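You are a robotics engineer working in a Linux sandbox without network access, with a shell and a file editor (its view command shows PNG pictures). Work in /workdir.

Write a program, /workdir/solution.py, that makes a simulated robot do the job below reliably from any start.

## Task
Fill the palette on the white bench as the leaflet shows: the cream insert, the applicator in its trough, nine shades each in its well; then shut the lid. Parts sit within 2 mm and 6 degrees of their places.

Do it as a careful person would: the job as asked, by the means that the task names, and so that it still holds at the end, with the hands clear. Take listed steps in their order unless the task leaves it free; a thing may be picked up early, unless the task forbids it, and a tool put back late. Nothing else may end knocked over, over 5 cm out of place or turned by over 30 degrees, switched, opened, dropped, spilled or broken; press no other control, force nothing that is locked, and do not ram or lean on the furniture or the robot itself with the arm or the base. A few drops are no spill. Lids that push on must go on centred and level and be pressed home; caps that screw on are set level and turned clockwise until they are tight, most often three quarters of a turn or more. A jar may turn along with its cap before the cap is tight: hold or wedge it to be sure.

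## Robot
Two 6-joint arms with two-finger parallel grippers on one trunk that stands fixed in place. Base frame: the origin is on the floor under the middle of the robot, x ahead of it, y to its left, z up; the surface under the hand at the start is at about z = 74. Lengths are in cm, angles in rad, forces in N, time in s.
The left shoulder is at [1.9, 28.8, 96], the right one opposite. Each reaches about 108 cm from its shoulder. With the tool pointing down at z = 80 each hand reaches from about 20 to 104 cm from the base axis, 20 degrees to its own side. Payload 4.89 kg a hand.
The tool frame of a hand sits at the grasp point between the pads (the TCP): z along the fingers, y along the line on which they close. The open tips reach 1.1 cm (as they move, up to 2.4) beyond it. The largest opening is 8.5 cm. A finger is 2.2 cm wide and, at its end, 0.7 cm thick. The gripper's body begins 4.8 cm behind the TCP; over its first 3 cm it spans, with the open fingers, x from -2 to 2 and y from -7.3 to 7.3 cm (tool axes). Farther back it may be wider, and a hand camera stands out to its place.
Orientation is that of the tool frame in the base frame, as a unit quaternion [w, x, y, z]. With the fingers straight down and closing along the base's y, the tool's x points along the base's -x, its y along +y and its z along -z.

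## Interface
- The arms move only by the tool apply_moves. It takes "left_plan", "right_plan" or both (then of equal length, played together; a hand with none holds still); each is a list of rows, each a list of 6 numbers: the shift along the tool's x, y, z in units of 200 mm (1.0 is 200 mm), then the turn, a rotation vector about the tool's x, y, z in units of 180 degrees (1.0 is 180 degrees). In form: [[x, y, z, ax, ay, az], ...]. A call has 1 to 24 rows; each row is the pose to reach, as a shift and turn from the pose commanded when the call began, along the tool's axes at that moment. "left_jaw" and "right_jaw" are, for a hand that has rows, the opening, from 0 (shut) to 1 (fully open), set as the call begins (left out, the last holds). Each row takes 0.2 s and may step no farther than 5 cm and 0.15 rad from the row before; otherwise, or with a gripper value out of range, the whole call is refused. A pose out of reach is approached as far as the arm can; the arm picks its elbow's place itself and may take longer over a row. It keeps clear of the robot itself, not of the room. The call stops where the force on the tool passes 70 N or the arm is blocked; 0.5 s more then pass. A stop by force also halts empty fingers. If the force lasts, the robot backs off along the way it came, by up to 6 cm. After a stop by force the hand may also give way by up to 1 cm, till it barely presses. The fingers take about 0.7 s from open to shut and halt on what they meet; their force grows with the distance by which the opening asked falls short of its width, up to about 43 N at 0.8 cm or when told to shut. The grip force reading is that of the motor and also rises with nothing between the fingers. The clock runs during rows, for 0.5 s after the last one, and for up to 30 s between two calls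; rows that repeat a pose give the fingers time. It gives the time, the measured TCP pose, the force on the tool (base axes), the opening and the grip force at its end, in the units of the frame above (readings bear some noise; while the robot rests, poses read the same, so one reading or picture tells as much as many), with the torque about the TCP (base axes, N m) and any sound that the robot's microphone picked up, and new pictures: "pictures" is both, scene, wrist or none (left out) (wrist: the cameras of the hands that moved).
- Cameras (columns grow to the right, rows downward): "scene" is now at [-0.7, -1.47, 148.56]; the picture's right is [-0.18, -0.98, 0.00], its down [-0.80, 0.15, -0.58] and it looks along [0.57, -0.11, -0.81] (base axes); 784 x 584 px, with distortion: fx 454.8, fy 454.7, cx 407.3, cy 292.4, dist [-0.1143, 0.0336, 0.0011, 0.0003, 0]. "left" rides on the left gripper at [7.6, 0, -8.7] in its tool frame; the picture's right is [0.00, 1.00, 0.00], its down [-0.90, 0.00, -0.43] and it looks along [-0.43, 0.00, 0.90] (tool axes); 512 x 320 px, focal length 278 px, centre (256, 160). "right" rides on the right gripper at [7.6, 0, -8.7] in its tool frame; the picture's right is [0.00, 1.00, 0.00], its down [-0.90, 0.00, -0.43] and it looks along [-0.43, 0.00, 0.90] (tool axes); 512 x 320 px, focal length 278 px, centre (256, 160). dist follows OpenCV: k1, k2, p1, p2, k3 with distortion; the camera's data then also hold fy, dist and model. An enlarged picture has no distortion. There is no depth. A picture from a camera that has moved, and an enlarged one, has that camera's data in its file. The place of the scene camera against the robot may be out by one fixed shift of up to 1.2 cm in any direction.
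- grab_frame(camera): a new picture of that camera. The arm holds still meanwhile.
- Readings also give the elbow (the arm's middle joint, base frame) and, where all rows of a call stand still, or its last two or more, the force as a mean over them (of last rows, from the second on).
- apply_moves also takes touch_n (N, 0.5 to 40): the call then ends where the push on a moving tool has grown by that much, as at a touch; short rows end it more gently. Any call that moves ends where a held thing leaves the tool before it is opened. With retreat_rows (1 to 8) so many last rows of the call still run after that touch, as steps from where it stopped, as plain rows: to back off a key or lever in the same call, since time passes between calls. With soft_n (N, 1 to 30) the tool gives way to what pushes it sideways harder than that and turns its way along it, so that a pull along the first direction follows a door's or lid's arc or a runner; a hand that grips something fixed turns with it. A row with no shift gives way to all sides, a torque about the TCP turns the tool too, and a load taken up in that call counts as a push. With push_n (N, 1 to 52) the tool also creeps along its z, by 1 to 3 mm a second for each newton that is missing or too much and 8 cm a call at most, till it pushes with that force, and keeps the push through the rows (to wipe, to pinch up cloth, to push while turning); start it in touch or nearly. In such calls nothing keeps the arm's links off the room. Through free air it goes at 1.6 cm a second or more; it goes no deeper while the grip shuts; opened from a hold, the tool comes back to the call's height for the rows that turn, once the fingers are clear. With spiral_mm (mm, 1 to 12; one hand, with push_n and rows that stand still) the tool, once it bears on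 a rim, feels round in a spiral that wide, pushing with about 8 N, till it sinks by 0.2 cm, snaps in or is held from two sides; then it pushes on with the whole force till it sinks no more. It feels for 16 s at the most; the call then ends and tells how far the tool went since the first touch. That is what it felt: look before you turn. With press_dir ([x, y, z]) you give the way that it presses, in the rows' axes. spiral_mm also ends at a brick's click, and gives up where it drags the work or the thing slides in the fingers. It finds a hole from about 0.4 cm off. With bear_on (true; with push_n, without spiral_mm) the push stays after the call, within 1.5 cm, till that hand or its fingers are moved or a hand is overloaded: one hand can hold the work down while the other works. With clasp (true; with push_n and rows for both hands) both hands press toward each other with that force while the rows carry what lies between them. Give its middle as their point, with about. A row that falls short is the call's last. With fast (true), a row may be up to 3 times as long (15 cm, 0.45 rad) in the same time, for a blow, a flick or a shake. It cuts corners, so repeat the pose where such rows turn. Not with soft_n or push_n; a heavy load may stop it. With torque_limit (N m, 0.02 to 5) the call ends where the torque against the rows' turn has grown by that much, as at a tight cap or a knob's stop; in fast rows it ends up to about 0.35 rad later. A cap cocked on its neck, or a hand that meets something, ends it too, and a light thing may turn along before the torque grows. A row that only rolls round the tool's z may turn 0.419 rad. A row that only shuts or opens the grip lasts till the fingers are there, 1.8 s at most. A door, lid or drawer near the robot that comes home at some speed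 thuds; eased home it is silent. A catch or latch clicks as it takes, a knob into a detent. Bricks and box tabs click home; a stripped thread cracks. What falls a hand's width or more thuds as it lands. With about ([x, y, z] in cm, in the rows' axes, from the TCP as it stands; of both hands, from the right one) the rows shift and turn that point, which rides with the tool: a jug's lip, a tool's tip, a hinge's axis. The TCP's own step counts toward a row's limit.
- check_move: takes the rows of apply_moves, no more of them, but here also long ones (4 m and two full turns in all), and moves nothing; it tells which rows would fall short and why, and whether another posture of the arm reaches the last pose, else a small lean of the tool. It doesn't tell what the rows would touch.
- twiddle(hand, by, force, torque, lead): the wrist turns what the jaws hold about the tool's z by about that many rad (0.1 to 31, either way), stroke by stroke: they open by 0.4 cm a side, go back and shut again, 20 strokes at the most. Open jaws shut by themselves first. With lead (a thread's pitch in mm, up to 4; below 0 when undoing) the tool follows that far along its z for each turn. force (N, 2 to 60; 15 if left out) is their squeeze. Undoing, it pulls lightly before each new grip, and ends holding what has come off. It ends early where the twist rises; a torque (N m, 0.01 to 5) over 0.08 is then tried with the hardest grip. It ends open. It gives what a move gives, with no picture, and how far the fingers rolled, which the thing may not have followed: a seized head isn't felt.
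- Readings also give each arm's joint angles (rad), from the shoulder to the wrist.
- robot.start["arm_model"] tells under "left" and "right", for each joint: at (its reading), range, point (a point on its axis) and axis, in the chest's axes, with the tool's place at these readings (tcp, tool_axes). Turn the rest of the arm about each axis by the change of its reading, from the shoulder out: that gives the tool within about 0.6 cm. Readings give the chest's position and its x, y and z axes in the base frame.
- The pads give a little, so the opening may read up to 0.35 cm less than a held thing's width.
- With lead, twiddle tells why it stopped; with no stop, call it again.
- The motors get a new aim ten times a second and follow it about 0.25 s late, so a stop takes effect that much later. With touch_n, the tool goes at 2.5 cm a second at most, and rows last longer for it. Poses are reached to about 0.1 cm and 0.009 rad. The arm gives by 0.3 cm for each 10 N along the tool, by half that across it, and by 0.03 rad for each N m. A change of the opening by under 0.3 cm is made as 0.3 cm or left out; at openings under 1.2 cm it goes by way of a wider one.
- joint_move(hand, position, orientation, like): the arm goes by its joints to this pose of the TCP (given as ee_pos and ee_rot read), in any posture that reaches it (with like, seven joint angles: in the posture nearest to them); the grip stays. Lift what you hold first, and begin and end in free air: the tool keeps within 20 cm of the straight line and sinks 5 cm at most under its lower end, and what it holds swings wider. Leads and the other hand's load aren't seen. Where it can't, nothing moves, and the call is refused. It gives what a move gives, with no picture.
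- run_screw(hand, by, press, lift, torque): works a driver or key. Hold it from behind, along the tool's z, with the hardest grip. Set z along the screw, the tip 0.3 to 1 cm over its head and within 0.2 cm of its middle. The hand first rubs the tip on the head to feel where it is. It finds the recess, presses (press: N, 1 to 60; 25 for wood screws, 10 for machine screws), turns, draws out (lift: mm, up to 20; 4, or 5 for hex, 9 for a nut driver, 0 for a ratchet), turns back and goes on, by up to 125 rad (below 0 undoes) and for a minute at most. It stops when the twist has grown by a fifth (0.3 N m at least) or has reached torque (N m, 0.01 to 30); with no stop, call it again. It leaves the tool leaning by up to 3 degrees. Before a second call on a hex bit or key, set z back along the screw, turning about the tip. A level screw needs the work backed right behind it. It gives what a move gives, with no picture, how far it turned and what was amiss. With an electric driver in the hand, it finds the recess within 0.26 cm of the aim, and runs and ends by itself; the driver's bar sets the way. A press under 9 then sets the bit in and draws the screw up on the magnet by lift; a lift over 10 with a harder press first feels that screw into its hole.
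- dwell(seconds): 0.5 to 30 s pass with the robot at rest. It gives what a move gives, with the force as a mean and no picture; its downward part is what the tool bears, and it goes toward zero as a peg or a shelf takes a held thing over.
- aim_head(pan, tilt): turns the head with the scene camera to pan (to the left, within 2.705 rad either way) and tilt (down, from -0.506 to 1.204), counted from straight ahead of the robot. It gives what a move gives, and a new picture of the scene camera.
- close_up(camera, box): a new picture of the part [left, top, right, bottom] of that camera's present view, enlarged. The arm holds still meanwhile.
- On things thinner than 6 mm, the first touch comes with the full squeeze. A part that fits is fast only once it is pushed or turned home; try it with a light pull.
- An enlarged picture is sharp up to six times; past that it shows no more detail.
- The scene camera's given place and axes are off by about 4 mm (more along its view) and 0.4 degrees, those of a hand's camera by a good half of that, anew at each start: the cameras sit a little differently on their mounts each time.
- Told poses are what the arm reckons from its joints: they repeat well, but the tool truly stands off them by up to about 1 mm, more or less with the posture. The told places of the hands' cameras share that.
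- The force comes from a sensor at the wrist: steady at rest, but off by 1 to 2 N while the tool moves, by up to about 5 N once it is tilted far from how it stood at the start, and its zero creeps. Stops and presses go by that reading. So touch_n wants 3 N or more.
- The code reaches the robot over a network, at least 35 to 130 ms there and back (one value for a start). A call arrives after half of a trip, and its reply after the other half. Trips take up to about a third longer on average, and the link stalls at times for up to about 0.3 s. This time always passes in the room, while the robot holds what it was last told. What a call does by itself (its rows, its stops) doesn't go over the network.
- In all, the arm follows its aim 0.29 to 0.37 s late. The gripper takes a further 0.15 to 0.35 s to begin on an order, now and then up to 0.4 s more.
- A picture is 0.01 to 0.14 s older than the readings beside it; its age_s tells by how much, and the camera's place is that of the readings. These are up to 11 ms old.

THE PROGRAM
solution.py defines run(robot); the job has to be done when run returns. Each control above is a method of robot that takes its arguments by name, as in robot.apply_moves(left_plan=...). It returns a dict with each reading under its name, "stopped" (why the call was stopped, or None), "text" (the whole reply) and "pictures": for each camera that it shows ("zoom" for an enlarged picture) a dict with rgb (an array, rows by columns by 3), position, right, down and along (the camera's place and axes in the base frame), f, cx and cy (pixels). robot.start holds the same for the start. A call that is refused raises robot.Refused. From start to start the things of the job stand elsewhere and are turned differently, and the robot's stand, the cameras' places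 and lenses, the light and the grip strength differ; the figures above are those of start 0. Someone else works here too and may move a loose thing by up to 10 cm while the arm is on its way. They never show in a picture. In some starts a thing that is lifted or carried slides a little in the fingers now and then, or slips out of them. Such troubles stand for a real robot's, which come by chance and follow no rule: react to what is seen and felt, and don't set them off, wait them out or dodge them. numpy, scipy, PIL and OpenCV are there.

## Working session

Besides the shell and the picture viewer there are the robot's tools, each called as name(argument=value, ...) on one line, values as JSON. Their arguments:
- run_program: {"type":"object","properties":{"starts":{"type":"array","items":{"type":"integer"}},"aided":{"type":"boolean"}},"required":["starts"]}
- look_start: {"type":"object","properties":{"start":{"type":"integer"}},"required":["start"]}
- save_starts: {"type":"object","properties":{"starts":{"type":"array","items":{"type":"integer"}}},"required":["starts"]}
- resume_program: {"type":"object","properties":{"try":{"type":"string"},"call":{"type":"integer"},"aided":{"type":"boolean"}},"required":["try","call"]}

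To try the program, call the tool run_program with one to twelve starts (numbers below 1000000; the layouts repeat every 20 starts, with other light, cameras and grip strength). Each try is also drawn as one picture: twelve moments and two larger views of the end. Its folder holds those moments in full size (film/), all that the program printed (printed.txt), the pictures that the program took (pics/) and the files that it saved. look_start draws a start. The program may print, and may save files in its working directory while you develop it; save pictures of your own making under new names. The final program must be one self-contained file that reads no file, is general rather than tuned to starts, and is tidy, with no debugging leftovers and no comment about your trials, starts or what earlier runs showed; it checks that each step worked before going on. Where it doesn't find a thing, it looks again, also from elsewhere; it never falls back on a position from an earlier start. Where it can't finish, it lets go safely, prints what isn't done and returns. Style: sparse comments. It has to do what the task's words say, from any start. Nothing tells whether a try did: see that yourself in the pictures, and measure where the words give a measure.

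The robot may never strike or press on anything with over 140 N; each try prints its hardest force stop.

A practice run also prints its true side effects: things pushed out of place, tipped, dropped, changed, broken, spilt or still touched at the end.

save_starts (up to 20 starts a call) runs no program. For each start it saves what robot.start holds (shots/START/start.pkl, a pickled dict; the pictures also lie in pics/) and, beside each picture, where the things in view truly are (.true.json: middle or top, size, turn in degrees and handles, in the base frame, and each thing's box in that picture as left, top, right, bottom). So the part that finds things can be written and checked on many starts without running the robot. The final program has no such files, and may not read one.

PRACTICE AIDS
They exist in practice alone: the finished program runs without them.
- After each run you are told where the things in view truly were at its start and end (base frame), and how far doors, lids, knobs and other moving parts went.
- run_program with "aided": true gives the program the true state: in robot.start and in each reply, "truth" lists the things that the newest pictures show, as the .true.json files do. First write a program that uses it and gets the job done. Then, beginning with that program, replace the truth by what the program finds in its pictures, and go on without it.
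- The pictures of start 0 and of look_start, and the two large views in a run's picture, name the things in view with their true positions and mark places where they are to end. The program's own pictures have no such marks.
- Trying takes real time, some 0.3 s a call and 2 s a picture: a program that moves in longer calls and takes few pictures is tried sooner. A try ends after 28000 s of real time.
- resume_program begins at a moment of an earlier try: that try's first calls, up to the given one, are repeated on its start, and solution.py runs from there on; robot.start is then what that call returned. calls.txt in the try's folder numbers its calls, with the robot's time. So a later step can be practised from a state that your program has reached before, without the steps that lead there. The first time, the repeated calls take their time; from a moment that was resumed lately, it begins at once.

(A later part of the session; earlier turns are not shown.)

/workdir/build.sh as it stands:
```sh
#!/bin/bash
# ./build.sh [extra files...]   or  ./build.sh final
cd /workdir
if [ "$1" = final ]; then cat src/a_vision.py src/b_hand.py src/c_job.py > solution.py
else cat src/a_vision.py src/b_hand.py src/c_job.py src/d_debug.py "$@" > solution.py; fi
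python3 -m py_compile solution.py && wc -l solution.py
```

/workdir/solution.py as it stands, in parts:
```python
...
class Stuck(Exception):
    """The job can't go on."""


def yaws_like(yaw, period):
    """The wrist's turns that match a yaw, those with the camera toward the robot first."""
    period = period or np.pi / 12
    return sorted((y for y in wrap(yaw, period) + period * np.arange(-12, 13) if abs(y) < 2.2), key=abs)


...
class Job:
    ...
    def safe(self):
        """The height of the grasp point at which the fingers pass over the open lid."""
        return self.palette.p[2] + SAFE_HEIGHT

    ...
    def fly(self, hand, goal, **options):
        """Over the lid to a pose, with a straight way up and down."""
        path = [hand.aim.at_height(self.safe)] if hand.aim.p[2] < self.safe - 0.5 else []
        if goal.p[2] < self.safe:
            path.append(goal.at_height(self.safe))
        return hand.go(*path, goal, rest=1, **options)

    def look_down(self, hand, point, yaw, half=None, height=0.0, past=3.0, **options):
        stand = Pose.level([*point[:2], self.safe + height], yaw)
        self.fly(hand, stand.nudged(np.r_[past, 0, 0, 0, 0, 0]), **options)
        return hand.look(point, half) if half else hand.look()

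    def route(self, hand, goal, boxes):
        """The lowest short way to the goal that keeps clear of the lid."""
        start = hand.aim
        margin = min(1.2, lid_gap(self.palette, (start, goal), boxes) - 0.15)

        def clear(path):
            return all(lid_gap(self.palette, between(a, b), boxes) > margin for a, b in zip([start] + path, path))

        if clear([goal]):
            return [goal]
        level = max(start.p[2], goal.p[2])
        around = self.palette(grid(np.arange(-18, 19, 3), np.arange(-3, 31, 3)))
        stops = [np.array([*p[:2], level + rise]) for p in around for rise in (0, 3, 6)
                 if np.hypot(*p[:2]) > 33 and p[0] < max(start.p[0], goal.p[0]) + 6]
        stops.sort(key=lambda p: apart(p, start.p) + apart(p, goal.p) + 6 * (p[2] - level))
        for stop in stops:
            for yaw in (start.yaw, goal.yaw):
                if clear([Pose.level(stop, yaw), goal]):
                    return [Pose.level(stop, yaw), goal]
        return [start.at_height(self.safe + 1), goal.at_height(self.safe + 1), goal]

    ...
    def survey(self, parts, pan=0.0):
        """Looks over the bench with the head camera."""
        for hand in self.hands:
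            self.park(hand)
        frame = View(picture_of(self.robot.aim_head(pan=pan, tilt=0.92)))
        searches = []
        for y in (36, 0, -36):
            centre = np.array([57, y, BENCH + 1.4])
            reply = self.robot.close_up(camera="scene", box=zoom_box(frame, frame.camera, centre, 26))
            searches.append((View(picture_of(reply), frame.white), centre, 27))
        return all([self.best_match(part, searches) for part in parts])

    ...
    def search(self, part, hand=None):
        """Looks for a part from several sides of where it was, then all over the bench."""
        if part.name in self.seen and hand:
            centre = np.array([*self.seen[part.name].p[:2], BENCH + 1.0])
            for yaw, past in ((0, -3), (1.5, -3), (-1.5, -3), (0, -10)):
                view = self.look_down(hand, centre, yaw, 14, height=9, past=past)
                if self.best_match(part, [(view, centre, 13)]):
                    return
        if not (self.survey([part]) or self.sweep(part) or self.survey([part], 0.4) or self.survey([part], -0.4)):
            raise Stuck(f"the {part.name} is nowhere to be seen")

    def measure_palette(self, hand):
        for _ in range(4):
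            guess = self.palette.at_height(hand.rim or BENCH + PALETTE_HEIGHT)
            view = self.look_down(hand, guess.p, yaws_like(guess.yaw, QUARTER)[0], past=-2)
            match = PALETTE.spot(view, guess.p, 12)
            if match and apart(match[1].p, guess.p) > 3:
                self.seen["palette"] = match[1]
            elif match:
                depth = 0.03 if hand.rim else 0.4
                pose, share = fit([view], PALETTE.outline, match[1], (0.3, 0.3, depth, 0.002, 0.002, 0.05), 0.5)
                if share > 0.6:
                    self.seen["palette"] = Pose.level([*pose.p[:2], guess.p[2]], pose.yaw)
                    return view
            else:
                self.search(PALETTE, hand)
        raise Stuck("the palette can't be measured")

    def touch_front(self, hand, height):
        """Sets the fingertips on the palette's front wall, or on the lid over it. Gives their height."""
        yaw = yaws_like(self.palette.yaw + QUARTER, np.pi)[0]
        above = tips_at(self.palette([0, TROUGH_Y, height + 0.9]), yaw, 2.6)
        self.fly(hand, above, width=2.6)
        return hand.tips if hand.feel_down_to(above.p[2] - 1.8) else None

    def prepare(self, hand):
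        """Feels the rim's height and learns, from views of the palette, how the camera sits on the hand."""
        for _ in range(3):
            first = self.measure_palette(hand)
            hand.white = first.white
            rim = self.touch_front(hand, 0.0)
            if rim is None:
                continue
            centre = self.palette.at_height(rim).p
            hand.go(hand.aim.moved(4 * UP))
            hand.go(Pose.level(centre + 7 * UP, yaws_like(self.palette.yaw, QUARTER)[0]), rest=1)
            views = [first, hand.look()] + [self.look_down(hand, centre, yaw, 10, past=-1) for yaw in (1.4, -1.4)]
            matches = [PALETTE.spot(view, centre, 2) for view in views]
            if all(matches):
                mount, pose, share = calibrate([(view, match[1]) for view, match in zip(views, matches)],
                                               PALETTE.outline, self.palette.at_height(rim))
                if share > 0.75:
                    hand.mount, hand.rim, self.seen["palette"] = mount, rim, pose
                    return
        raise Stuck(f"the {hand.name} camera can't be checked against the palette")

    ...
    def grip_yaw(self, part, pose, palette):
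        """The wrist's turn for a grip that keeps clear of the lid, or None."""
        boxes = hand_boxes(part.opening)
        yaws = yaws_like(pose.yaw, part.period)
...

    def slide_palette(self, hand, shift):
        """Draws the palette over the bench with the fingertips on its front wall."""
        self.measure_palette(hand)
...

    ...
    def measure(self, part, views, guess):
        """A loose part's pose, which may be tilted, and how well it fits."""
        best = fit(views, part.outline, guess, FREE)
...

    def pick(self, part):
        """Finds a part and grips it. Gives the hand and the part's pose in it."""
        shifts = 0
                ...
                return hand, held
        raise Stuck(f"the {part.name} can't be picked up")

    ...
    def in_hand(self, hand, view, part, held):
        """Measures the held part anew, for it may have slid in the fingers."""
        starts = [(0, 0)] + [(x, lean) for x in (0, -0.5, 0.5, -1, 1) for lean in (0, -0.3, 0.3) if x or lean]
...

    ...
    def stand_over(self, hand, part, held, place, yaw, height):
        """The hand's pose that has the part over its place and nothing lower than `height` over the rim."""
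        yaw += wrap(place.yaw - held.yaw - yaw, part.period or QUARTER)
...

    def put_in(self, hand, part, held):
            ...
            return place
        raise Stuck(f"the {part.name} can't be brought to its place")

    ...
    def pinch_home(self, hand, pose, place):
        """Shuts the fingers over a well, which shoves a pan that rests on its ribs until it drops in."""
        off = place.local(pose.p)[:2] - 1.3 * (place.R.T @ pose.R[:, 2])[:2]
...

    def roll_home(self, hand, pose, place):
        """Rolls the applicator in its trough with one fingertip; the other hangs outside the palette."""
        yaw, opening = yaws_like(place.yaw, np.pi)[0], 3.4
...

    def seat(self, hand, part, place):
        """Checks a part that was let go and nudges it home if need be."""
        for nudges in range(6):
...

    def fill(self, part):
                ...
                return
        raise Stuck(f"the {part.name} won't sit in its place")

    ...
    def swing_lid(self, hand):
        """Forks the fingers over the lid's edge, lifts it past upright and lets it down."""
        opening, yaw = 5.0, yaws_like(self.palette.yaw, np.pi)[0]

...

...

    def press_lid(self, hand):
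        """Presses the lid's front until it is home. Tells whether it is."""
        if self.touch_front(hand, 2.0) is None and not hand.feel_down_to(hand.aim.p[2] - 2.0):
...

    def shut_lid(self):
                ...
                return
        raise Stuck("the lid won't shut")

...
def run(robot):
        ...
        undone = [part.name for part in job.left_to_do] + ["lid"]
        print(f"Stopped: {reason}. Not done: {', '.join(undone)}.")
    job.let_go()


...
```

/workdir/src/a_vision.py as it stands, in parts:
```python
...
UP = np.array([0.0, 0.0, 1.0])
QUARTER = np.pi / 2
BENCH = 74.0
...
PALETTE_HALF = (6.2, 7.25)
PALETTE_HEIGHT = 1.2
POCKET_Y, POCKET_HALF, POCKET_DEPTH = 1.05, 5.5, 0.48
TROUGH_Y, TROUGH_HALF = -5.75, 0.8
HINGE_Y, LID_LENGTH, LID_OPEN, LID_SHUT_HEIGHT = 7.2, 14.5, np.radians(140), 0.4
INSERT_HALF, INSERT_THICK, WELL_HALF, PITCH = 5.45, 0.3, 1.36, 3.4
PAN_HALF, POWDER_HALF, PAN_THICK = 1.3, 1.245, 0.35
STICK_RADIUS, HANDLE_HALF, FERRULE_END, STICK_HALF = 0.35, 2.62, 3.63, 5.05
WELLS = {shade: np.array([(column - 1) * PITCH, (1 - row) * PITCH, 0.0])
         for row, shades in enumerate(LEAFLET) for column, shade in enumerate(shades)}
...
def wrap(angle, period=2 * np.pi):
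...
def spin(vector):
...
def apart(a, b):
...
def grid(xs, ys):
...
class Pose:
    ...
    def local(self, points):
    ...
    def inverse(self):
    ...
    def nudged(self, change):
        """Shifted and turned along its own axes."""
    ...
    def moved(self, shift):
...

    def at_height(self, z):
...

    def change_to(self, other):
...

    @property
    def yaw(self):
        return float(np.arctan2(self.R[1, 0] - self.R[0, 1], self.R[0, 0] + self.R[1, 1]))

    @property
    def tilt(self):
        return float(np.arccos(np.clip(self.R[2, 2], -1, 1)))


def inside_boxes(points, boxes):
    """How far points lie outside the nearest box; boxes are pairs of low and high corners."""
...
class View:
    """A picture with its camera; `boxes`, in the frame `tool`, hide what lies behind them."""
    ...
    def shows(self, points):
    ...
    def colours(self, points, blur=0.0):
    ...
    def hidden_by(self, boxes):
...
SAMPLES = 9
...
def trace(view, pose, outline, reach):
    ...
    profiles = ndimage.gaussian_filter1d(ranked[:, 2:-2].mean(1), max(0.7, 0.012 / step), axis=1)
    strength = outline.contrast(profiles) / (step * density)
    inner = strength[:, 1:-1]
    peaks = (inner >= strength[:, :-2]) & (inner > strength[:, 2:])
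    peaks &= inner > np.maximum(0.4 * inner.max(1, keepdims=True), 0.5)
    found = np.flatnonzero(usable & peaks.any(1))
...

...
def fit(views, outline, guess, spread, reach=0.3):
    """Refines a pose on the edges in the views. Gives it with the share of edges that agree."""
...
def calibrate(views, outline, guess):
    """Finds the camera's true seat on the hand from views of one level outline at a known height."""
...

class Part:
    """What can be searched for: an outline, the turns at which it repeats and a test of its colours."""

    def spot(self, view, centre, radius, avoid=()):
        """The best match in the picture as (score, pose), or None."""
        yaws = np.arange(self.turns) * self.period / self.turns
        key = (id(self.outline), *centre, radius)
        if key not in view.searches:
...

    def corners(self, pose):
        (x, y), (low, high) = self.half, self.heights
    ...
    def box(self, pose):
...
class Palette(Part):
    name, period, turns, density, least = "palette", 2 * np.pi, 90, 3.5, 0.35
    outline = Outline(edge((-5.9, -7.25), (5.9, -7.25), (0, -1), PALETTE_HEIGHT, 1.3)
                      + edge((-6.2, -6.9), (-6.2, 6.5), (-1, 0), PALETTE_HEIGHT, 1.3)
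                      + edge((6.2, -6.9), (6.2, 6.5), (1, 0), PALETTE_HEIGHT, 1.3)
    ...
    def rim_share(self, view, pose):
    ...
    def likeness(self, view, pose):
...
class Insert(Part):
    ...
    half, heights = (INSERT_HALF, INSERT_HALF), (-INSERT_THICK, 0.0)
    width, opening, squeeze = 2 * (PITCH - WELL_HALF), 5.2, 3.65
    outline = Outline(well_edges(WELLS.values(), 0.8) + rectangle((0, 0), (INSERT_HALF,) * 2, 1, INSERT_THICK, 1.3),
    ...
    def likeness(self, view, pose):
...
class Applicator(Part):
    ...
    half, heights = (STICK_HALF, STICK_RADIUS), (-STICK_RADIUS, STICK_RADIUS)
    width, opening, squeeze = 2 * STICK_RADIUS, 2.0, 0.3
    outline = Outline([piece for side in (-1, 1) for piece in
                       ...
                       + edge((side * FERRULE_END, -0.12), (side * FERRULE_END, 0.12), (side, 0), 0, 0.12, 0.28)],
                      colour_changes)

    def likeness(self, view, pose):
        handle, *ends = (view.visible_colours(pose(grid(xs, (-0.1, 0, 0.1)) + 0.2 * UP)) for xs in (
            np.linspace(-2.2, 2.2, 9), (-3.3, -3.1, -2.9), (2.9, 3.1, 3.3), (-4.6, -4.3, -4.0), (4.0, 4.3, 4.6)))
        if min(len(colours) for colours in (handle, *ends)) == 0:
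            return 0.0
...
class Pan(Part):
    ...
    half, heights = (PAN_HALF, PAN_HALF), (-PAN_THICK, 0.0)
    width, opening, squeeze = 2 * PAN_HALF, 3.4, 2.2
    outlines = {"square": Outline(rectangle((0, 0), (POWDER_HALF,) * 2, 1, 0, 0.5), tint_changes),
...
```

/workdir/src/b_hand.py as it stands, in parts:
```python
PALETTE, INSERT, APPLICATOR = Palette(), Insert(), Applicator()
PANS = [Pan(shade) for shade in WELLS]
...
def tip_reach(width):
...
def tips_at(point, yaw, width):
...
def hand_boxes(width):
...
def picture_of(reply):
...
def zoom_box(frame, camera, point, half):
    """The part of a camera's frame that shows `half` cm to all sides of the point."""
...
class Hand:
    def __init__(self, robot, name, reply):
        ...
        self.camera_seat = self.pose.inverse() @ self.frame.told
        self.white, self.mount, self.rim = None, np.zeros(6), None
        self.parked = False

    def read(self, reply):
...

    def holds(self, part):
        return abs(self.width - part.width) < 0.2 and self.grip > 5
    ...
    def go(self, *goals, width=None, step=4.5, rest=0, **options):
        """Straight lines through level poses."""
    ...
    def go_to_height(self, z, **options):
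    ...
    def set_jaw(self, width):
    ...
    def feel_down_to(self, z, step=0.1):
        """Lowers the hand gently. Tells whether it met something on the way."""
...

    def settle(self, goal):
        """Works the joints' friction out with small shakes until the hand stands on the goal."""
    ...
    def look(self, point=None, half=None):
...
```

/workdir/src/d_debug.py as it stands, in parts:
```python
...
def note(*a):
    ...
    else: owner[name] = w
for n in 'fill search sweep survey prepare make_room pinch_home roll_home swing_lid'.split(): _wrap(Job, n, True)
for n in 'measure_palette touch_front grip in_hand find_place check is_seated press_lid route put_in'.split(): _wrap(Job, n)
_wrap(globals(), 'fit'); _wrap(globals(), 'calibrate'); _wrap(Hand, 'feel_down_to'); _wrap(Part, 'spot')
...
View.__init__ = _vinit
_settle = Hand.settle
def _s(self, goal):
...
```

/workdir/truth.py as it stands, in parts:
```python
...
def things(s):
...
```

```bash
cd /workdir && cp -r src src_v1 && python3 - <<'EOF'
import re
p='src/a_vision.py'; s=open(p).read()
s=s.replace("""    strength = outline.contrast(profiles) / (step * density)
""","""    strength = outline.contrast(profiles) / (step * density) * view.shows(points[:, SAMPLES // 2])
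""")
s=s.replace("""    peaks = (inner >= strength[:, :-2]) & (inner > strength[:, 2:])
""","""    peaks = (inner >= strength[:, :-2]) & (inner > strength[:, 2:]) & (strength[:, 2:] != 0)
""")
s=s.replace('''class Part:
    """What can be searched for: an outline, the turns at which it repeats and a test of its colours."""
''','''class Part:
    """What can be searched for: an outline, the turns at which it repeats and a test of its colours.

    A part's frame lies on its top (the applicator's on its axis). `perch` is that frame's height over the
    palette's rim while the part rests in its tray, `depth` how far below the frame the fingertips take it.
    """
''')
s=s.replace("width, opening, squeeze = 2 * (PITCH - WELL_HALF), 5.2, 3.65","width, opening, squeeze, depth, perch = 2 * (PITCH - WELL_HALF), 5.2, 3.65, 0.65, 0.4")
s=s.replace("width, opening, squeeze = 2 * STICK_RADIUS, 2.0, 0.3","width, opening, squeeze, depth, perch = 2 * STICK_RADIUS, 2.0, 0.3, 0.55, 0.42")
s=s.replace("width, opening, squeeze = 2 * PAN_HALF, 3.4, 2.2","width, opening, squeeze, depth, perch = 2 * PAN_HALF, 3.4, 2.2, 0.7, 0.45")
open(p,'w').write(s)

p='src/b_hand.py'; s=open(p).read()
s=s.replace("""        self.white, self.mount, self.rim = None, np.zeros(6), None
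""","""        self.white, self.mount, self.rim = None, np.zeros(6), None
        self.middles = []
""")
s=s.replace("""    def holds(self, part):""","""    @property
    def middle(self):
        \"\"\"Where along the closing line the camera has seen held things.\"\"\"
        return float(np.median(self.middles)) if self.middles else 0.0

    def holds(self, part):""")
s=s.replace("""    def settle(self, goal):""","""    def lift_off(self):
        self.go(self.aim.moved(0.6 * UP), step=0.12)

    def settle(self, goal):""")
open(p,'w').write(s)
EOF
cat > src/c_job.py <<'EOF'


# ---------------------------------------------------------------- the job

CARRY_HEIGHT = 1.9
SAFE_HEIGHT = 13.5
OVER_LEAFLET = BENCH + 33
FREE = (0.3, 0.3, 0.6, 0.2, 0.2, 0.1)
LEVEL = (0.15, 0.15, 0.01, 0.001, 0.001, 0.01)
LOOKALIKES = {"peach": "cocoa", "cocoa": "peach"}


class Stuck(Exception):
    """The job can't go on."""


def yaws_like(yaw, period):
    """The wrist's turns that match a yaw, those with the camera toward the robot first."""
    period = period or np.pi / 12
    return sorted((y for y in wrap(yaw, period) + period * np.arange(-12, 13) if abs(y) < 2.2), key=abs)


def lid_edge(angle, length=LID_LENGTH):
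    return np.array([0.0, HINGE_Y - length * np.cos(angle), length * np.sin(angle)])


OPEN_LID = np.array([lid_edge(LID_OPEN, length) + [x, 0, 0] for length in np.linspace(0.5, LID_LENGTH, 15)
                     for x in np.linspace(-PALETTE_HALF[0], PALETTE_HALF[0], 13)])


def lid_gap(palette, poses, boxes):
    lid = palette(OPEN_LID)
    return min(inside_boxes(pose.local(lid), boxes).min() for pose in poses)


def between(start, goal):
    count = int(max(np.linalg.norm(goal.p - start.p), 6 * abs(goal.yaw - start.yaw))) + 2
    return [Pose.level(place, yaw) for place, yaw in
            zip(np.linspace(start.p, goal.p, count), np.linspace(start.yaw, goal.yaw, count))]


def best_of(fits):
    return max(fits, key=lambda found: found[1])


class Job:
    def __init__(self, robot):
        self.robot = robot
        self.hands = [Hand(robot, name, robot.start) for name in ("left", "right")]
        self.seen, self.false_leads = {}, []
        self.drawn = np.zeros(3)
        self.left_to_do = [INSERT, APPLICATOR, *PANS]

    @property
    def palette(self):
        return self.seen["palette"]

    @property
    def safe(self):
        """The height of the grasp point at which the fingers pass over the open lid."""
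        return BENCH + PALETTE_HEIGHT + SAFE_HEIGHT

    def place_of(self, hand, part):
        """Where a part's frame is to end."""
        if part is PALETTE:
            offset = np.zeros(3)
        elif part is APPLICATOR:
            offset = [0, TROUGH_Y, -0.5]
        else:
            offset = WELLS.get(part.name, 0) + np.array([0, POCKET_Y, -POCKET_DEPTH - part.heights[0]])
        return self.palette.at_height(hand.rim) @ Pose.level(offset, 0)

    # ------------------------------------------------------------ getting about

    def rise(self, hand):
        if hand.tips < BENCH + PALETTE_HEIGHT + 0.8:
            hand.lift_off()
        if hand.aim.p[2] < self.safe - 0.5:
            hand.go_to_height(self.safe)

    def park(self, hand):
        if not hand.parked:
            self.rise(hand)
            hand.go(Pose.level([min(hand.aim.p[0], 65), hand.aim.p[1], OVER_LEAFLET], hand.aim.yaw),
                    Pose.level([55, 45 * hand.side, BENCH + 40], 0))
            hand.parked = True

    def nearer_hand(self, point):
        divide = self.palette.p[1] + 2 if "palette" in self.seen else 0.0
        hand, other = self.hands if point[1] > divide else self.hands[::-1]
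        self.park(other)
        return hand

    def hand_for(self, point):
        hand = self.nearer_hand(point)
        if hand.rim is None:
            self.prepare(hand)
        return hand

    def fly(self, hand, goal, **options):
        """Over the lid to a pose, with a straight way up and down."""
        self.rise(hand)
        level = max(self.safe, goal.p[2], hand.aim.p[2] if hand.aim.p[0] > 66 else 0)
        return hand.go(hand.aim.at_height(max(level, hand.aim.p[2])), goal.at_height(level), goal, rest=1, **options)

    def look_down(self, hand, point, yaw, half=None, height=0.0, past=3.0, **options):
        stand = Pose.level([*point[:2], self.safe + height], yaw)
        self.fly(hand, stand.nudged(np.r_[past, 0, 0, 0, 0, 0]), **options)
        return hand.look(point, half) if half else hand.look()

    def look_from_high(self, hand, point, half, aside=0.0):
        return self.look_down(hand, point, 0.0, half, OVER_LEAFLET - self.safe, -3, aside)

    def route(self, hand, goal, boxes):
        """The lowest short way to the goal that keeps clear of the lid."""
        start = hand.aim
        margin = min(1.2, lid_gap(self.palette, (start, goal), boxes) - 0.15)

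        def clear(path):
            return all(lid_gap(self.palette, between(a, b), boxes) > margin for a, b in zip([start] + path, path))

        if clear([goal]):
            return [goal]
        level = max(start.p[2], goal.p[2])
        around = self.palette(grid(np.arange(-18, 19, 3), np.arange(-3, 31, 3)))
        stops = [np.array([*p[:2], level + rise]) for p in around for rise in (0, 3, 6)
                 if np.hypot(*p[:2]) > 33 and p[0] < max(start.p[0], goal.p[0]) + 6]
        stops.sort(key=lambda p: apart(p, start.p) + apart(p, goal.p) + 6 * (p[2] - level))
        for stop in stops:
            for yaw in (start.yaw, goal.yaw):
                if clear([Pose.level(stop, yaw), goal]):
                    return [Pose.level(stop, yaw), goal]
        return [start.at_height(self.safe + 1), goal.at_height(self.safe + 1), goal]

    def carry(self, hand, part, held, goal):
        boxes = np.r_[hand_boxes(hand.width), part.box(held)]
        for stop in self.route(hand, goal, boxes):
            if not hand.go(stop, step=3, rest=1) or not hand.holds(part):
                return False
        return True

    # ------------------------------------------------------------ finding things

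    def avoided(self, part):
        others = [self.seen[name].p for name in self.seen if name == LOOKALIKES.get(part.name)]
        return others + [place for name, place in self.false_leads if name == part.name]

    def lies_there(self, part, pose):
        """Whether views from several sides agree on a find, which they don't on a print on the leaflet."""
        hand, centre = self.nearer_hand(pose.p), np.array([*pose.p[:2], BENCH + 1.0])
        places = []
        for aside in (-8, 8, 0):
            match = part.spot(self.look_from_high(hand, centre, max(part.half) + 3, aside), centre, 2.5)
            if match and any(apart(match[1].p, place) < 1.0 for place in places):
                return True
            places += [match[1].p] if match else []
        return False

    def best_match(self, part, searches):
        last = self.seen.get(part.name)
        for _ in range(3):
            matches = [match for view, centre, radius in searches
                       if (match := part.spot(view, centre, radius, self.avoided(part)))]
            if not matches:
                break
            score, pose = max(matches, key=lambda match: match[0] - (apart(match[1].p, last.p) / 150 if last else 0))
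            if score > 0.8 or self.lies_there(part, pose):
                self.seen[part.name] = pose
                return True
            self.false_leads.append((part.name, pose.p))
        return False

    def survey(self, parts, pan=0.0):
        """Looks over the bench with the head camera."""
        for hand in self.hands:
            self.park(hand)
        frame = View(picture_of(self.robot.aim_head(pan=pan, tilt=0.92)))
        searches = []
        for y in (36, 0, -36):
            centre = np.array([57, y, BENCH + 1.4])
            reply = self.robot.close_up(camera="scene", box=zoom_box(frame, frame.camera, centre, 26))
            searches.append((View(picture_of(reply), frame.white), centre, 27))
        return all([self.best_match(part, searches) for part in parts])

    def sweep(self, part):
        """Looks over the bench with the hands' cameras."""
        searches = []
        for hand, other in (self.hands, self.hands[::-1]):
            self.park(other)
            for x, y in itertools.product((40, 58, 74), (6, 34)):
                centre = np.array([x, y * hand.side, BENCH + 1.0])
                searches.append((self.look_from_high(hand, centre, 16), centre, 16))
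        return self.best_match(part, searches)

    def search(self, part, hand=None):
        """Looks for a part from several sides of where it was, then all over the bench."""
        self.false_leads = []
        if part.name in self.seen and hand:
            centre = np.array([*self.seen[part.name].p[:2], BENCH + 1.0])
            for yaw, past in ((0, -3), (1.5, -3), (-1.5, -3), (0, -10)):
                view = self.look_down(hand, centre, yaw, 14, height=9, past=past)
                if self.best_match(part, [(view, centre, 13)]):
                    return
        if not (self.survey([part]) or self.sweep(part) or self.survey([part], 0.4) or self.survey([part], -0.4)):
            raise Stuck(f"the {part.name} is nowhere to be seen")

    def measure_palette(self, hand):
        for _ in range(4):
            guess = self.palette.at_height(hand.rim or BENCH + PALETTE_HEIGHT)
            view = self.look_down(hand, guess.p, yaws_like(guess.yaw, QUARTER)[0], past=-2)
            match = PALETTE.spot(view, guess.p, 12)
            if match and apart(match[1].p, guess.p) > 3:
                self.seen["palette"] = match[1]
            elif match:
                depth = 0.03 if hand.rim else 0.4
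                pose, share = fit([view], PALETTE.outline, match[1], (0.3, 0.3, depth, 0.002, 0.002, 0.05), 0.5)
                if share > 0.6:
                    self.seen["palette"] = Pose.level([*pose.p[:2], guess.p[2]], pose.yaw)
                    return view
            else:
                self.search(PALETTE)
                self.park(self.hands[hand is self.hands[0]])
        raise Stuck("the palette can't be measured")

    def touch_front(self, hand, height):
        """Sets the fingertips on the palette's front wall, or on the lid over it. Gives their height."""
        yaw = yaws_like(self.palette.yaw + QUARTER, np.pi)[0]
        above = tips_at(self.palette([0, TROUGH_Y, height + 0.9]), yaw, 2.6)
        self.fly(hand, above, width=2.6)
        return hand.tips if hand.feel_down_to(above.p[2] - 1.8) else None

    def prepare(self, hand):
        """Feels the rim's height and learns, from views of the palette, how the camera sits on the hand."""
        for _ in range(3):
            hand.white = self.measure_palette(hand).white
            rim = self.touch_front(hand, 0.0)
            if rim is None:
                continue
            centre, yaw = self.palette.at_height(rim).p, yaws_like(self.palette.yaw, QUARTER)[0]
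            hand.lift_off()
            hand.go(hand.aim.moved(3.5 * UP), Pose.level(centre + 7 * UP, yaw), rest=1)
            views = [hand.look()] + [self.look_down(hand, centre, turn, 10, past=-1) for turn in (1.4, 0, -1.4)]
            matches = [PALETTE.spot(view, centre, 2) for view in views]
            if all(matches):
                mount, pose, share = calibrate([(view, match[1]) for view, match in zip(views, matches)],
                                               PALETTE.outline, self.palette.at_height(rim))
                if share > 0.75:
                    hand.mount, hand.rim, self.seen["palette"] = mount, rim, pose
                    return
        raise Stuck(f"the {hand.name} camera can't be checked against the palette")

    # ------------------------------------------------------------ picking up

    def grip_yaw(self, part, pose, palette):
        """The wrist's turn for a grip that keeps clear of the lid, or None."""
        boxes = hand_boxes(part.opening)
        yaws = yaws_like(pose.yaw, part.period)
        if pose.tilt > 0.08 and part in PANS:
            downhill = np.arctan2(pose.R[1, 2], pose.R[0, 2])
            yaws.sort(key=lambda yaw: round(abs(wrap(yaw - downhill, np.pi)), 1))
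        gaps = [lid_gap(palette, [tips_at(pose.p + UP * rise, yaw, part.opening) for rise in (-part.depth, 2, 5)],
                        boxes) for yaw in yaws]
        return next((yaw for margin in (1.2, 0.4) for yaw, gap in zip(yaws, gaps) if gap > margin), None)

    def slide_palette(self, hand, shift):
        """Draws the palette over the bench with the fingertips on its front wall."""
        self.measure_palette(hand)
        start = self.palette.p
        if self.touch_front(hand, 0.0) is not None:
            hand.go(hand.aim.moved(-0.2 * UP))
            hand.go(hand.aim.moved(shift), step=0.4, rest=1)
            self.seen["palette"] = self.palette.moved(shift)
        self.measure_palette(hand)
        self.drawn += (self.palette.p - start) * [1, 1, 0]

    def make_room(self, hand, part, pose, attempt):
        away = spin(UP * (0, 0.7, -0.7)[attempt % 3]) @ -self.palette.R[:, 1]
        needed = (d for d in np.arange(0.5, 8, 0.5)
                  if self.grip_yaw(part, pose, self.palette.moved(away * d)) is not None)
        self.slide_palette(hand, away * (next(needed, 4.0) + 0.3))

    def measure(self, part, views, guess):
        """A loose part's pose, which may be tilted, and how well it fits."""
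        best = fit(views, part.outline, guess, FREE)
        if best[1] < 0.75:
            leans = [guess.nudged(np.r_[0, 0, 0, 0.35 * np.cos(a), 0.35 * np.sin(a), 0]) for a in QUARTER * np.arange(4)]
            best = best_of([best] + [fit(views, part.outline, lean, FREE) for lean in leans])
        return best

    def on_perch(self, hand, part, view, pose):
        """The finer pose of a part that rests in its tray as it should, else the pose as it is."""
        perch = hand.rim + part.perch
        if abs(pose.p[2] - perch) > 0.3 or part.lean(pose) > 0.08 or apart(pose.p, self.palette.p) < 9:
            return pose
        eye = view.camera.p
        start = Pose.level(eye + (pose.p - eye) * (perch - eye[2]) / (pose.p[2] - eye[2]), pose.yaw)
        level, share = fit([view], part.outline, start, LEVEL, 0.15)
        return level if share > 0.6 else pose

    def pick(self, part):
        """Finds a part and grips it. Gives the hand and the part's pose in it."""
        shifts = 0
        for _ in range(8):
            if part.name not in self.seen:
                self.search(part)
            guess = self.seen[part.name]
            hand = self.hand_for(guess.p)
            yaw = self.grip_yaw(part, guess, self.palette)
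            if yaw is None:
                yaw = yaws_like(self.palette.yaw + QUARTER, 0)[0]
            size = max(part.half)
            far = self.look_down(hand, guess.p, yaw, size + 2.8, past=4 - size * 0.6, width=part.opening)
            match = part.spot(far, guess.p, 2.8, self.avoided(part))
            if not match:
                self.search(part, hand)
                continue
            pose, share = fit([far], part.outline, match[1], (0.3, 0.3, 1.0, 0.1, 0.1, 0.1))
            self.seen[part.name] = pose = pose if share > 0.5 else match[1]
            yaw = self.grip_yaw(part, pose, self.palette)
            if yaw is None:
                self.make_room(hand, part, pose, shifts)
                shifts += 1
                continue
            self.fly(hand, tips_at(np.array([*pose.p[:2], max(pose.p[2], hand.rim + 0.5) + 1.5]), yaw, part.opening))
            near = hand.look(pose.p, size + 1)
            pose, share = self.measure(part, [far, near], pose)
            if share < 0.55:
                continue
            self.seen[part.name] = pose = self.on_perch(hand, part, near, pose)
            held = self.grip(hand, part, pose, yaw)
            if held:
                return hand, held
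        raise Stuck(f"the {part.name} can't be picked up")

    def grip(self, hand, part, pose, yaw):
        if part.period:
            yaw += wrap(pose.yaw - yaw, part.period)
        goal = tips_at(pose.p - part.depth * UP, yaw, part.width).nudged(np.r_[0, -hand.middle, 0, 0, 0, 0])
        hand.go(goal.at_height(hand.aim.p[2]))
        hand.go(goal.moved((part.depth + 0.5 + 1.3 * np.sin(part.lean(pose))) * UP))
        hand.feel_down_to(goal.p[2])
        if hand.tips < pose.p[2] - 0.12:
            hand.set_jaw(part.squeeze)
            if hand.holds(part):
                held = hand.pose.inverse() @ pose
                held = held.nudged(np.r_[0, 0, 0, 0, 0, -held.yaw])
                return Pose([held.p[0], hand.middle, held.p[2]], held.R)
            hand.set_jaw(part.opening)
        return None

    # ------------------------------------------------------------ putting in

    def in_hand(self, hand, view, part, held):
        """Measures the held part anew, for it may have slid in the fingers."""
        expected = hand.pose @ held
        pose, share = fit([view], part.outline, expected, (0.06, 0.06, 0.01, 0.003, 0.01, 0.02), 0.2)
        if share < 0.6 or abs(expected.change_to(pose)[0]) > 0.12:
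            starts = [expected.moved(-slide * UP).nudged(np.r_[0, 0, 0, 0, lean, 0])
                      for slide in (0.2, 0.5, -0.2) for lean in (0, -0.3, 0.3)]
            pose, share = best_of([fit([view], part.outline, start, (0.02, 0.05, 0.3, 0.003, 0.15, 0.02), 0.25)
                                   for start in starts])
        if share < 0.55:
            return held
        held = hand.pose.inverse() @ pose
        hand.middles.append(held.p[1])
        return Pose([held.p[0], hand.middle, held.p[2]], held.R)

    def find_place(self, hand, view, part):
        """Measures a part's place on the edges around it. None if they aren't where they were."""
        base = INSERT if part in PANS else PALETTE
        expected = self.place_of(hand, base)
        pose, share = fit([view], base.outline, expected, LEVEL)
        return pose @ expected.inverse() @ self.place_of(hand, part) if share > 0.6 else None

    def sight(self, hand, part, held):
        """Measures the held part and its place from close by."""
        view = hand.look(hand.pose([-0.6, 0, -2.4]), max(3.0, part.half[0] * 1.1))
        held = self.in_hand(hand, view, part, held)
        if part not in PANS:
            view = hand.look()
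        return held, self.find_place(hand, view.hidden_by(part.box(held) + np.array([[-0.1], [0.1]])), part)

    def stand_over(self, hand, part, held, place, yaw, height):
        """The hand's pose that has the part over its place and nothing lower than `height` over the rim."""
        yaw += wrap(place.yaw - held.yaw - yaw, part.period) if part.period else 0.0
        middle = spin(UP * yaw) @ held(UP * sum(part.heights) / 2)
        lowest = min(-tip_reach(hand.width), part.corners(held)[:, 2].min())
        return Pose.level([*(place.p - middle)[:2], hand.rim + height - lowest], yaw)

    def line_up(self, hand, part, held, place, yaw):
        """Lowers a part to just over its place and trims its stand on what the camera shows."""
        goal = self.stand_over(hand, part, held, place, yaw, 0.08)
        hand.go(goal.at_height(hand.aim.p[2]))
        hand.go(goal.moved(0.6 * UP), step=1)
        if hand.feel_down_to(goal.p[2], 0.15):
            return False, held
        for _ in range(3):
            hand.settle(goal)
            if not hand.holds(part):
                break
            held, found = self.sight(hand, part, held)
            goal = self.stand_over(hand, part, held, found or place, yaw, 0.08)
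            error = hand.pose.change_to(goal)
            if np.hypot(*error[:2]) < 0.04 and abs(error[5]) * part.half[0] < 0.04 and error[2] < 0.1:
                break
        return hand.holds(part), held

    def put_in(self, hand, part, held):
        """Carries a part to its place and lets it go there, unless it is lost on the way."""
        for _ in range(6):
            lowest = min(-tip_reach(hand.width), part.corners(held)[:, 2].min())
            hand.go_to_height(hand.rim + CARRY_HEIGHT - lowest, step=0.6)
            if not hand.holds(part):
                return
            place = self.place_of(hand, part)
            yaw = yaws_like(place.yaw, part.period or QUARTER)[0]
            lookout = self.stand_over(hand, part, held, place, yaw, CARRY_HEIGHT)
            if part in PANS:
                lookout = lookout.nudged(np.r_[2.0, 0, 0, 0, 0, 0])
            if not self.carry(hand, part, held, lookout):
                continue
            if part is INSERT:
                hand.go(lookout.moved(-1.2 * UP), step=1, rest=1)
            held, found = self.sight(hand, part, held)
            if found is None or PALETTE.rim_share(hand.look().hidden_by(part.box(held)), self.palette) < 0.6:
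                self.measure_palette(hand)
                self.fly(hand, self.stand_over(hand, part, held, self.place_of(hand, part), yaw, CARRY_HEIGHT))
                continue
            ready, held = self.line_up(hand, part, held, found, yaw)
            if ready:
                if part is INSERT:
                    hand.feel_down_to(hand.aim.p[2] - 0.1 - POCKET_DEPTH)
                hand.set_jaw(part.width + 0.65)
                return
        raise Stuck(f"the {part.name} can't be brought to its place")

    def inspect(self, hand, part, half):
        """Views of a part's place from two sides, each set right on the edges around that place."""
        for _ in range(2):
            place, views = self.place_of(hand, part), []
            for yaw in sorted((-1.0, 1.0), key=lambda yaw: abs(yaw - hand.aim.yaw)):
                view = self.look_down(hand, place.p, yaw, half, past=-3)
                if found := self.find_place(hand, view, part):
                    view.camera = place @ found.inverse() @ view.camera
                    views.append(view)
            if len(views) == 2:
                return views
            self.measure_palette(hand)
        return []

    def check(self, hand, part, views):
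        """A part's pose in the views, or None if it isn't near its place."""
        place = self.place_of(hand, part)
        best = fit(views, part.outline, place, (0.2, 0.2, 0.3, 0.1, 0.1, 0.05), 0.2)
        if best[1] < 0.75:
            matches = [match for view in views if (match := part.spot(view, place.p + 0.2 * UP, 1.5))]
            best = best_of([best] + [self.measure(part, views, pose) for _, pose in matches])
        colours_fit = max(part.likeness(view, best[0]) for view in views) > 0
        return best[0] if best[1] > 0.55 and (colours_fit or part not in PANS) else None

    def is_seated(self, hand, part, pose):
        place = self.place_of(hand, part)
        if part is APPLICATOR:
            return apart(pose.p, place.p) < 0.15 and pose.p[2] < place.p[2] + 0.25
        level = 0.015 if part is INSERT else 0.055
        return apart(pose.p, place.p) < 0.15 and pose.p[2] < place.p[2] + 0.12 and pose.tilt < level

    def pinch_home(self, hand, pose, place):
        """Shuts the fingers over a well, which shoves a pan that rests on its ribs until it drops in."""
        off = place.local(pose.p)[:2] - 1.3 * (place.R.T @ pose.R[:, 2])[:2]
        along_y = abs(off[1]) > abs(off[0])
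        yaw = yaws_like(place.yaw + (0 if along_y else QUARTER), np.pi)[0]
        stand = Pose.level(place.p, yaw)
        x, y, _ = stand.local(pose.p)
        opening = 2 * (PAN_HALF + abs(y) + 0.45)
        self.fly(hand, tips_at(stand([x, -hand.middle, 1.2]), yaw, opening), width=opening)
        hand.feel_down_to(hand.rim + 0.03 + tip_reach(2.6))
        hand.set_jaw(2.2)
        hand.set_jaw(3.2)

    def roll_home(self, hand, pose, place):
        """Rolls the applicator in its trough with one fingertip; the other hangs outside the palette."""
        yaw, opening = yaws_like(place.yaw, np.pi)[0], 3.4
        x, y, _ = place.local(pose.p)
        finger = np.clip(y, -0.3, 0.3)
        above = tips_at(place([x, finger - opening / 2 - 0.35, 1.2]), yaw, opening)
        self.fly(hand, above, width=opening)
        if hand.feel_down_to(above.p[2] - 1.1, 0.06):
            hand.go(hand.aim.moved(place.R @ [-x, np.clip(-2 * y, -0.35 - finger, 0.35 - finger), 0]), step=0.1, rest=1)

    def seat(self, hand, part):
        """Checks a part that was let go and nudges it home if need be."""
        for nudges in range(6):
            views = self.inspect(hand, part, max(part.half) + 2)
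            pose = self.check(hand, part, views) if views else None
            if pose is None:
                return False
            self.seen[part.name], place = pose, self.place_of(hand, part)
            if self.is_seated(hand, part, pose):
                return True
            if part in PANS and apart(pose.p, place.p) < 1.2 and nudges < 5:
                self.pinch_home(hand, pose, place)
            elif part is APPLICATOR and pose.p[2] < hand.rim - 0.2 and nudges < 5:
                self.roll_home(hand, pose, place)
            else:
                return False

    def fill(self, part):
        for _ in range(6):
            hand, held = self.pick(part)
            self.put_in(hand, part, held)
            self.seen[part.name] = Pose.level([*hand.pose.p[:2], hand.rim], hand.pose.yaw)
            if hand.width < part.width + 0.3:
                hand.set_jaw(part.opening)
            if apart(hand.pose.p, self.place_of(hand, part).p) < 6 and self.seat(hand, part):
                self.left_to_do.remove(part)
                return
        raise Stuck(f"the {part.name} won't sit in its place")

    def go_over(self):
        """Looks whether every part still sits in its place, and puts back on the list any that doesn't."""
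        hand = self.hand_for(self.palette.p)
        views = self.inspect(hand, INSERT, 9)
        for part in (INSERT, APPLICATOR, *PANS):
            pose = self.check(hand, part, views) if views else None
            if not (pose and self.is_seated(hand, part, pose)) and not self.seat(hand, part):
                self.left_to_do.append(part)

    # ------------------------------------------------------------ the lid

    def swing_lid(self, hand):
        """Forks the fingers over the lid's edge, lifts it past upright and lets it down."""
        opening, yaw = 5.0, yaws_like(self.palette.yaw, np.pi)[0]

        def fork(degrees, side):
            angle = np.radians(degrees)
            depth = 1.6 if degrees > 45 else min(1.6, opening * np.tan(angle) - 0.3)
            return tips_at(self.palette(lid_edge(angle) - [0, side * (opening / 2 - 0.2), depth]), yaw, opening)

        self.fly(hand, fork(140, 0.6), width=opening)
        hand.go(*[fork(degrees, 1) for degrees in range(140, 79, -10)], step=1)
        hand.go(*[fork(degrees, -1) for degrees in (60, 50, 40, 30, 20, 15, 10, 6)], step=0.7)
        hand.go(hand.aim.moved(-1.5 * self.palette.R[:, 1]), step=0.3)

    def press_lid(self, hand):
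        """Presses the lid's front until it is home. Tells whether it is."""
        if self.touch_front(hand, 2.0) is None and not hand.feel_down_to(hand.aim.p[2] - 2.0):
            return False
        if hand.tips < hand.rim + LID_SHUT_HEIGHT / 2:
            return False
        for _ in range(14):
            if hand.lift > 42 or (hand.lift > 10 and hand.clicked and hand.tips < hand.rim + LID_SHUT_HEIGHT + 0.1):
                break
            hand.go(hand.aim.moved(-0.25 * UP), step=0.1, rest=1)
        hand.go(hand.aim.moved(1.5 * UP), step=0.2)
        return hand.feel_down_to(hand.aim.p[2] - 2.0) and abs(hand.tips - hand.rim - LID_SHUT_HEIGHT) < 0.15

    def shut_lid(self):
        for _ in range(3):
            hand = self.hand_for(self.palette(lid_edge(LID_OPEN)))
            self.measure_palette(hand)
            hand.clicked = False
            self.swing_lid(hand)
            if self.press_lid(hand):
                return
        raise Stuck("the lid won't shut")

    # ------------------------------------------------------------ the whole

    def do(self):
        self.survey([PALETTE, *self.left_to_do])
        if "palette" not in self.seen:
            self.search(PALETTE)
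        for _ in range(2):
            for part in list(self.left_to_do):
                self.fill(part)
            if np.linalg.norm(self.drawn) > 4:
                self.slide_palette(self.hand_for(self.palette.p), -0.6 * self.drawn)
            self.go_over()
            if not self.left_to_do:
                self.shut_lid()
                return
        raise Stuck("not all parts stay in their places")

    def let_go(self):
        for hand in self.hands:
            if hand.grip > 5 and hand.width > 0.4:
                hand.feel_down_to(BENCH + tip_reach(hand.width), 0.2)
                hand.set_jaw(hand.width + 1)
            self.park(hand)


def run(robot):
    job = Job(robot)
    try:
        job.do()
    except (Stuck, robot.Refused) as reason:
        undone = [part.name for part in job.left_to_do] + ["lid"]
        print(f"Stopped: {reason}. Not done: {', '.join(undone)}.")
    job.let_go()
EOF
python3 - <<'EOF'
p='/workdir/src/c_job.py'; s=open(p).read()
s=s.replace("""    def look_down(self, hand, point, yaw, half=None, height=0.0, past=3.0, **options):
        stand = Pose.level([*point[:2], self.safe + height], yaw)
        self.fly(hand, stand.nudged(np.r_[past, 0, 0, 0, 0, 0]), **options)""","""    def look_down(self, hand, point, yaw, half=None, height=0.0, past=3.0, aside=0.0, **options):
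        stand = Pose.level([*point[:2], self.safe + height], yaw)
        self.fly(hand, stand.nudged(np.r_[past, aside, 0, 0, 0, 0]), **options)""")
open(p,'w').write(s)
p='/workdir/src/a_vision.py'; s=open(p).read()
s=s.replace("""    def corners(self, pose):""","""    def lean(self, pose):
        return pose.tilt

    def corners(self, pose):""")
s=s.replace("""                      colour_changes)

""","""                      colour_changes)

    def lean(self, pose):
        return abs(float(np.arcsin(pose.R[2, 0])))

""")
s=s.replace("""    name, period, turns, density, least = "palette", 2 * np.pi, 90, 3.5, 0.35
""","""    name, period, turns, density, least = "palette", 2 * np.pi, 90, 3.5, 0.35
    half = PALETTE_HALF
""")
open(p,'w').write(s)
p='/workdir/src/d_debug.py'; s=open(p).read()
s=s.replace("for n in 'fill search sweep survey prepare make_room pinch_home roll_home swing_lid'.split()","for n in 'fill search sweep survey prepare make_room pinch_home roll_home swing_lid go_over lies_there'.split()")
s=s.replace("touch_front grip in_hand","touch_front on_perch grip in_hand")
s=s.replace("_settle = Hand.settle","""def true_of(part):
    key = {'insert': 'well insert'}.get(part.name, part.name)
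    for n, o in TRUE.items():
        if key in n: return o
_ih = Job.in_hand
def _in(self, hand, view, part, held):
    r = _ih(self, hand, view, part, held); o = true_of(part)
    if o: note('TRUE held', part.name, hand.pose.local(np.array(o['centre']) - UP * sum(part.heights) / 2), 'tilt', o['tilt'], 'est', r)
    return r
Job.in_hand = _in
_settle = Hand.settle""")
open(p,'w').write(s)
EOF
./build.sh
```

```text
1305 solution.py
```

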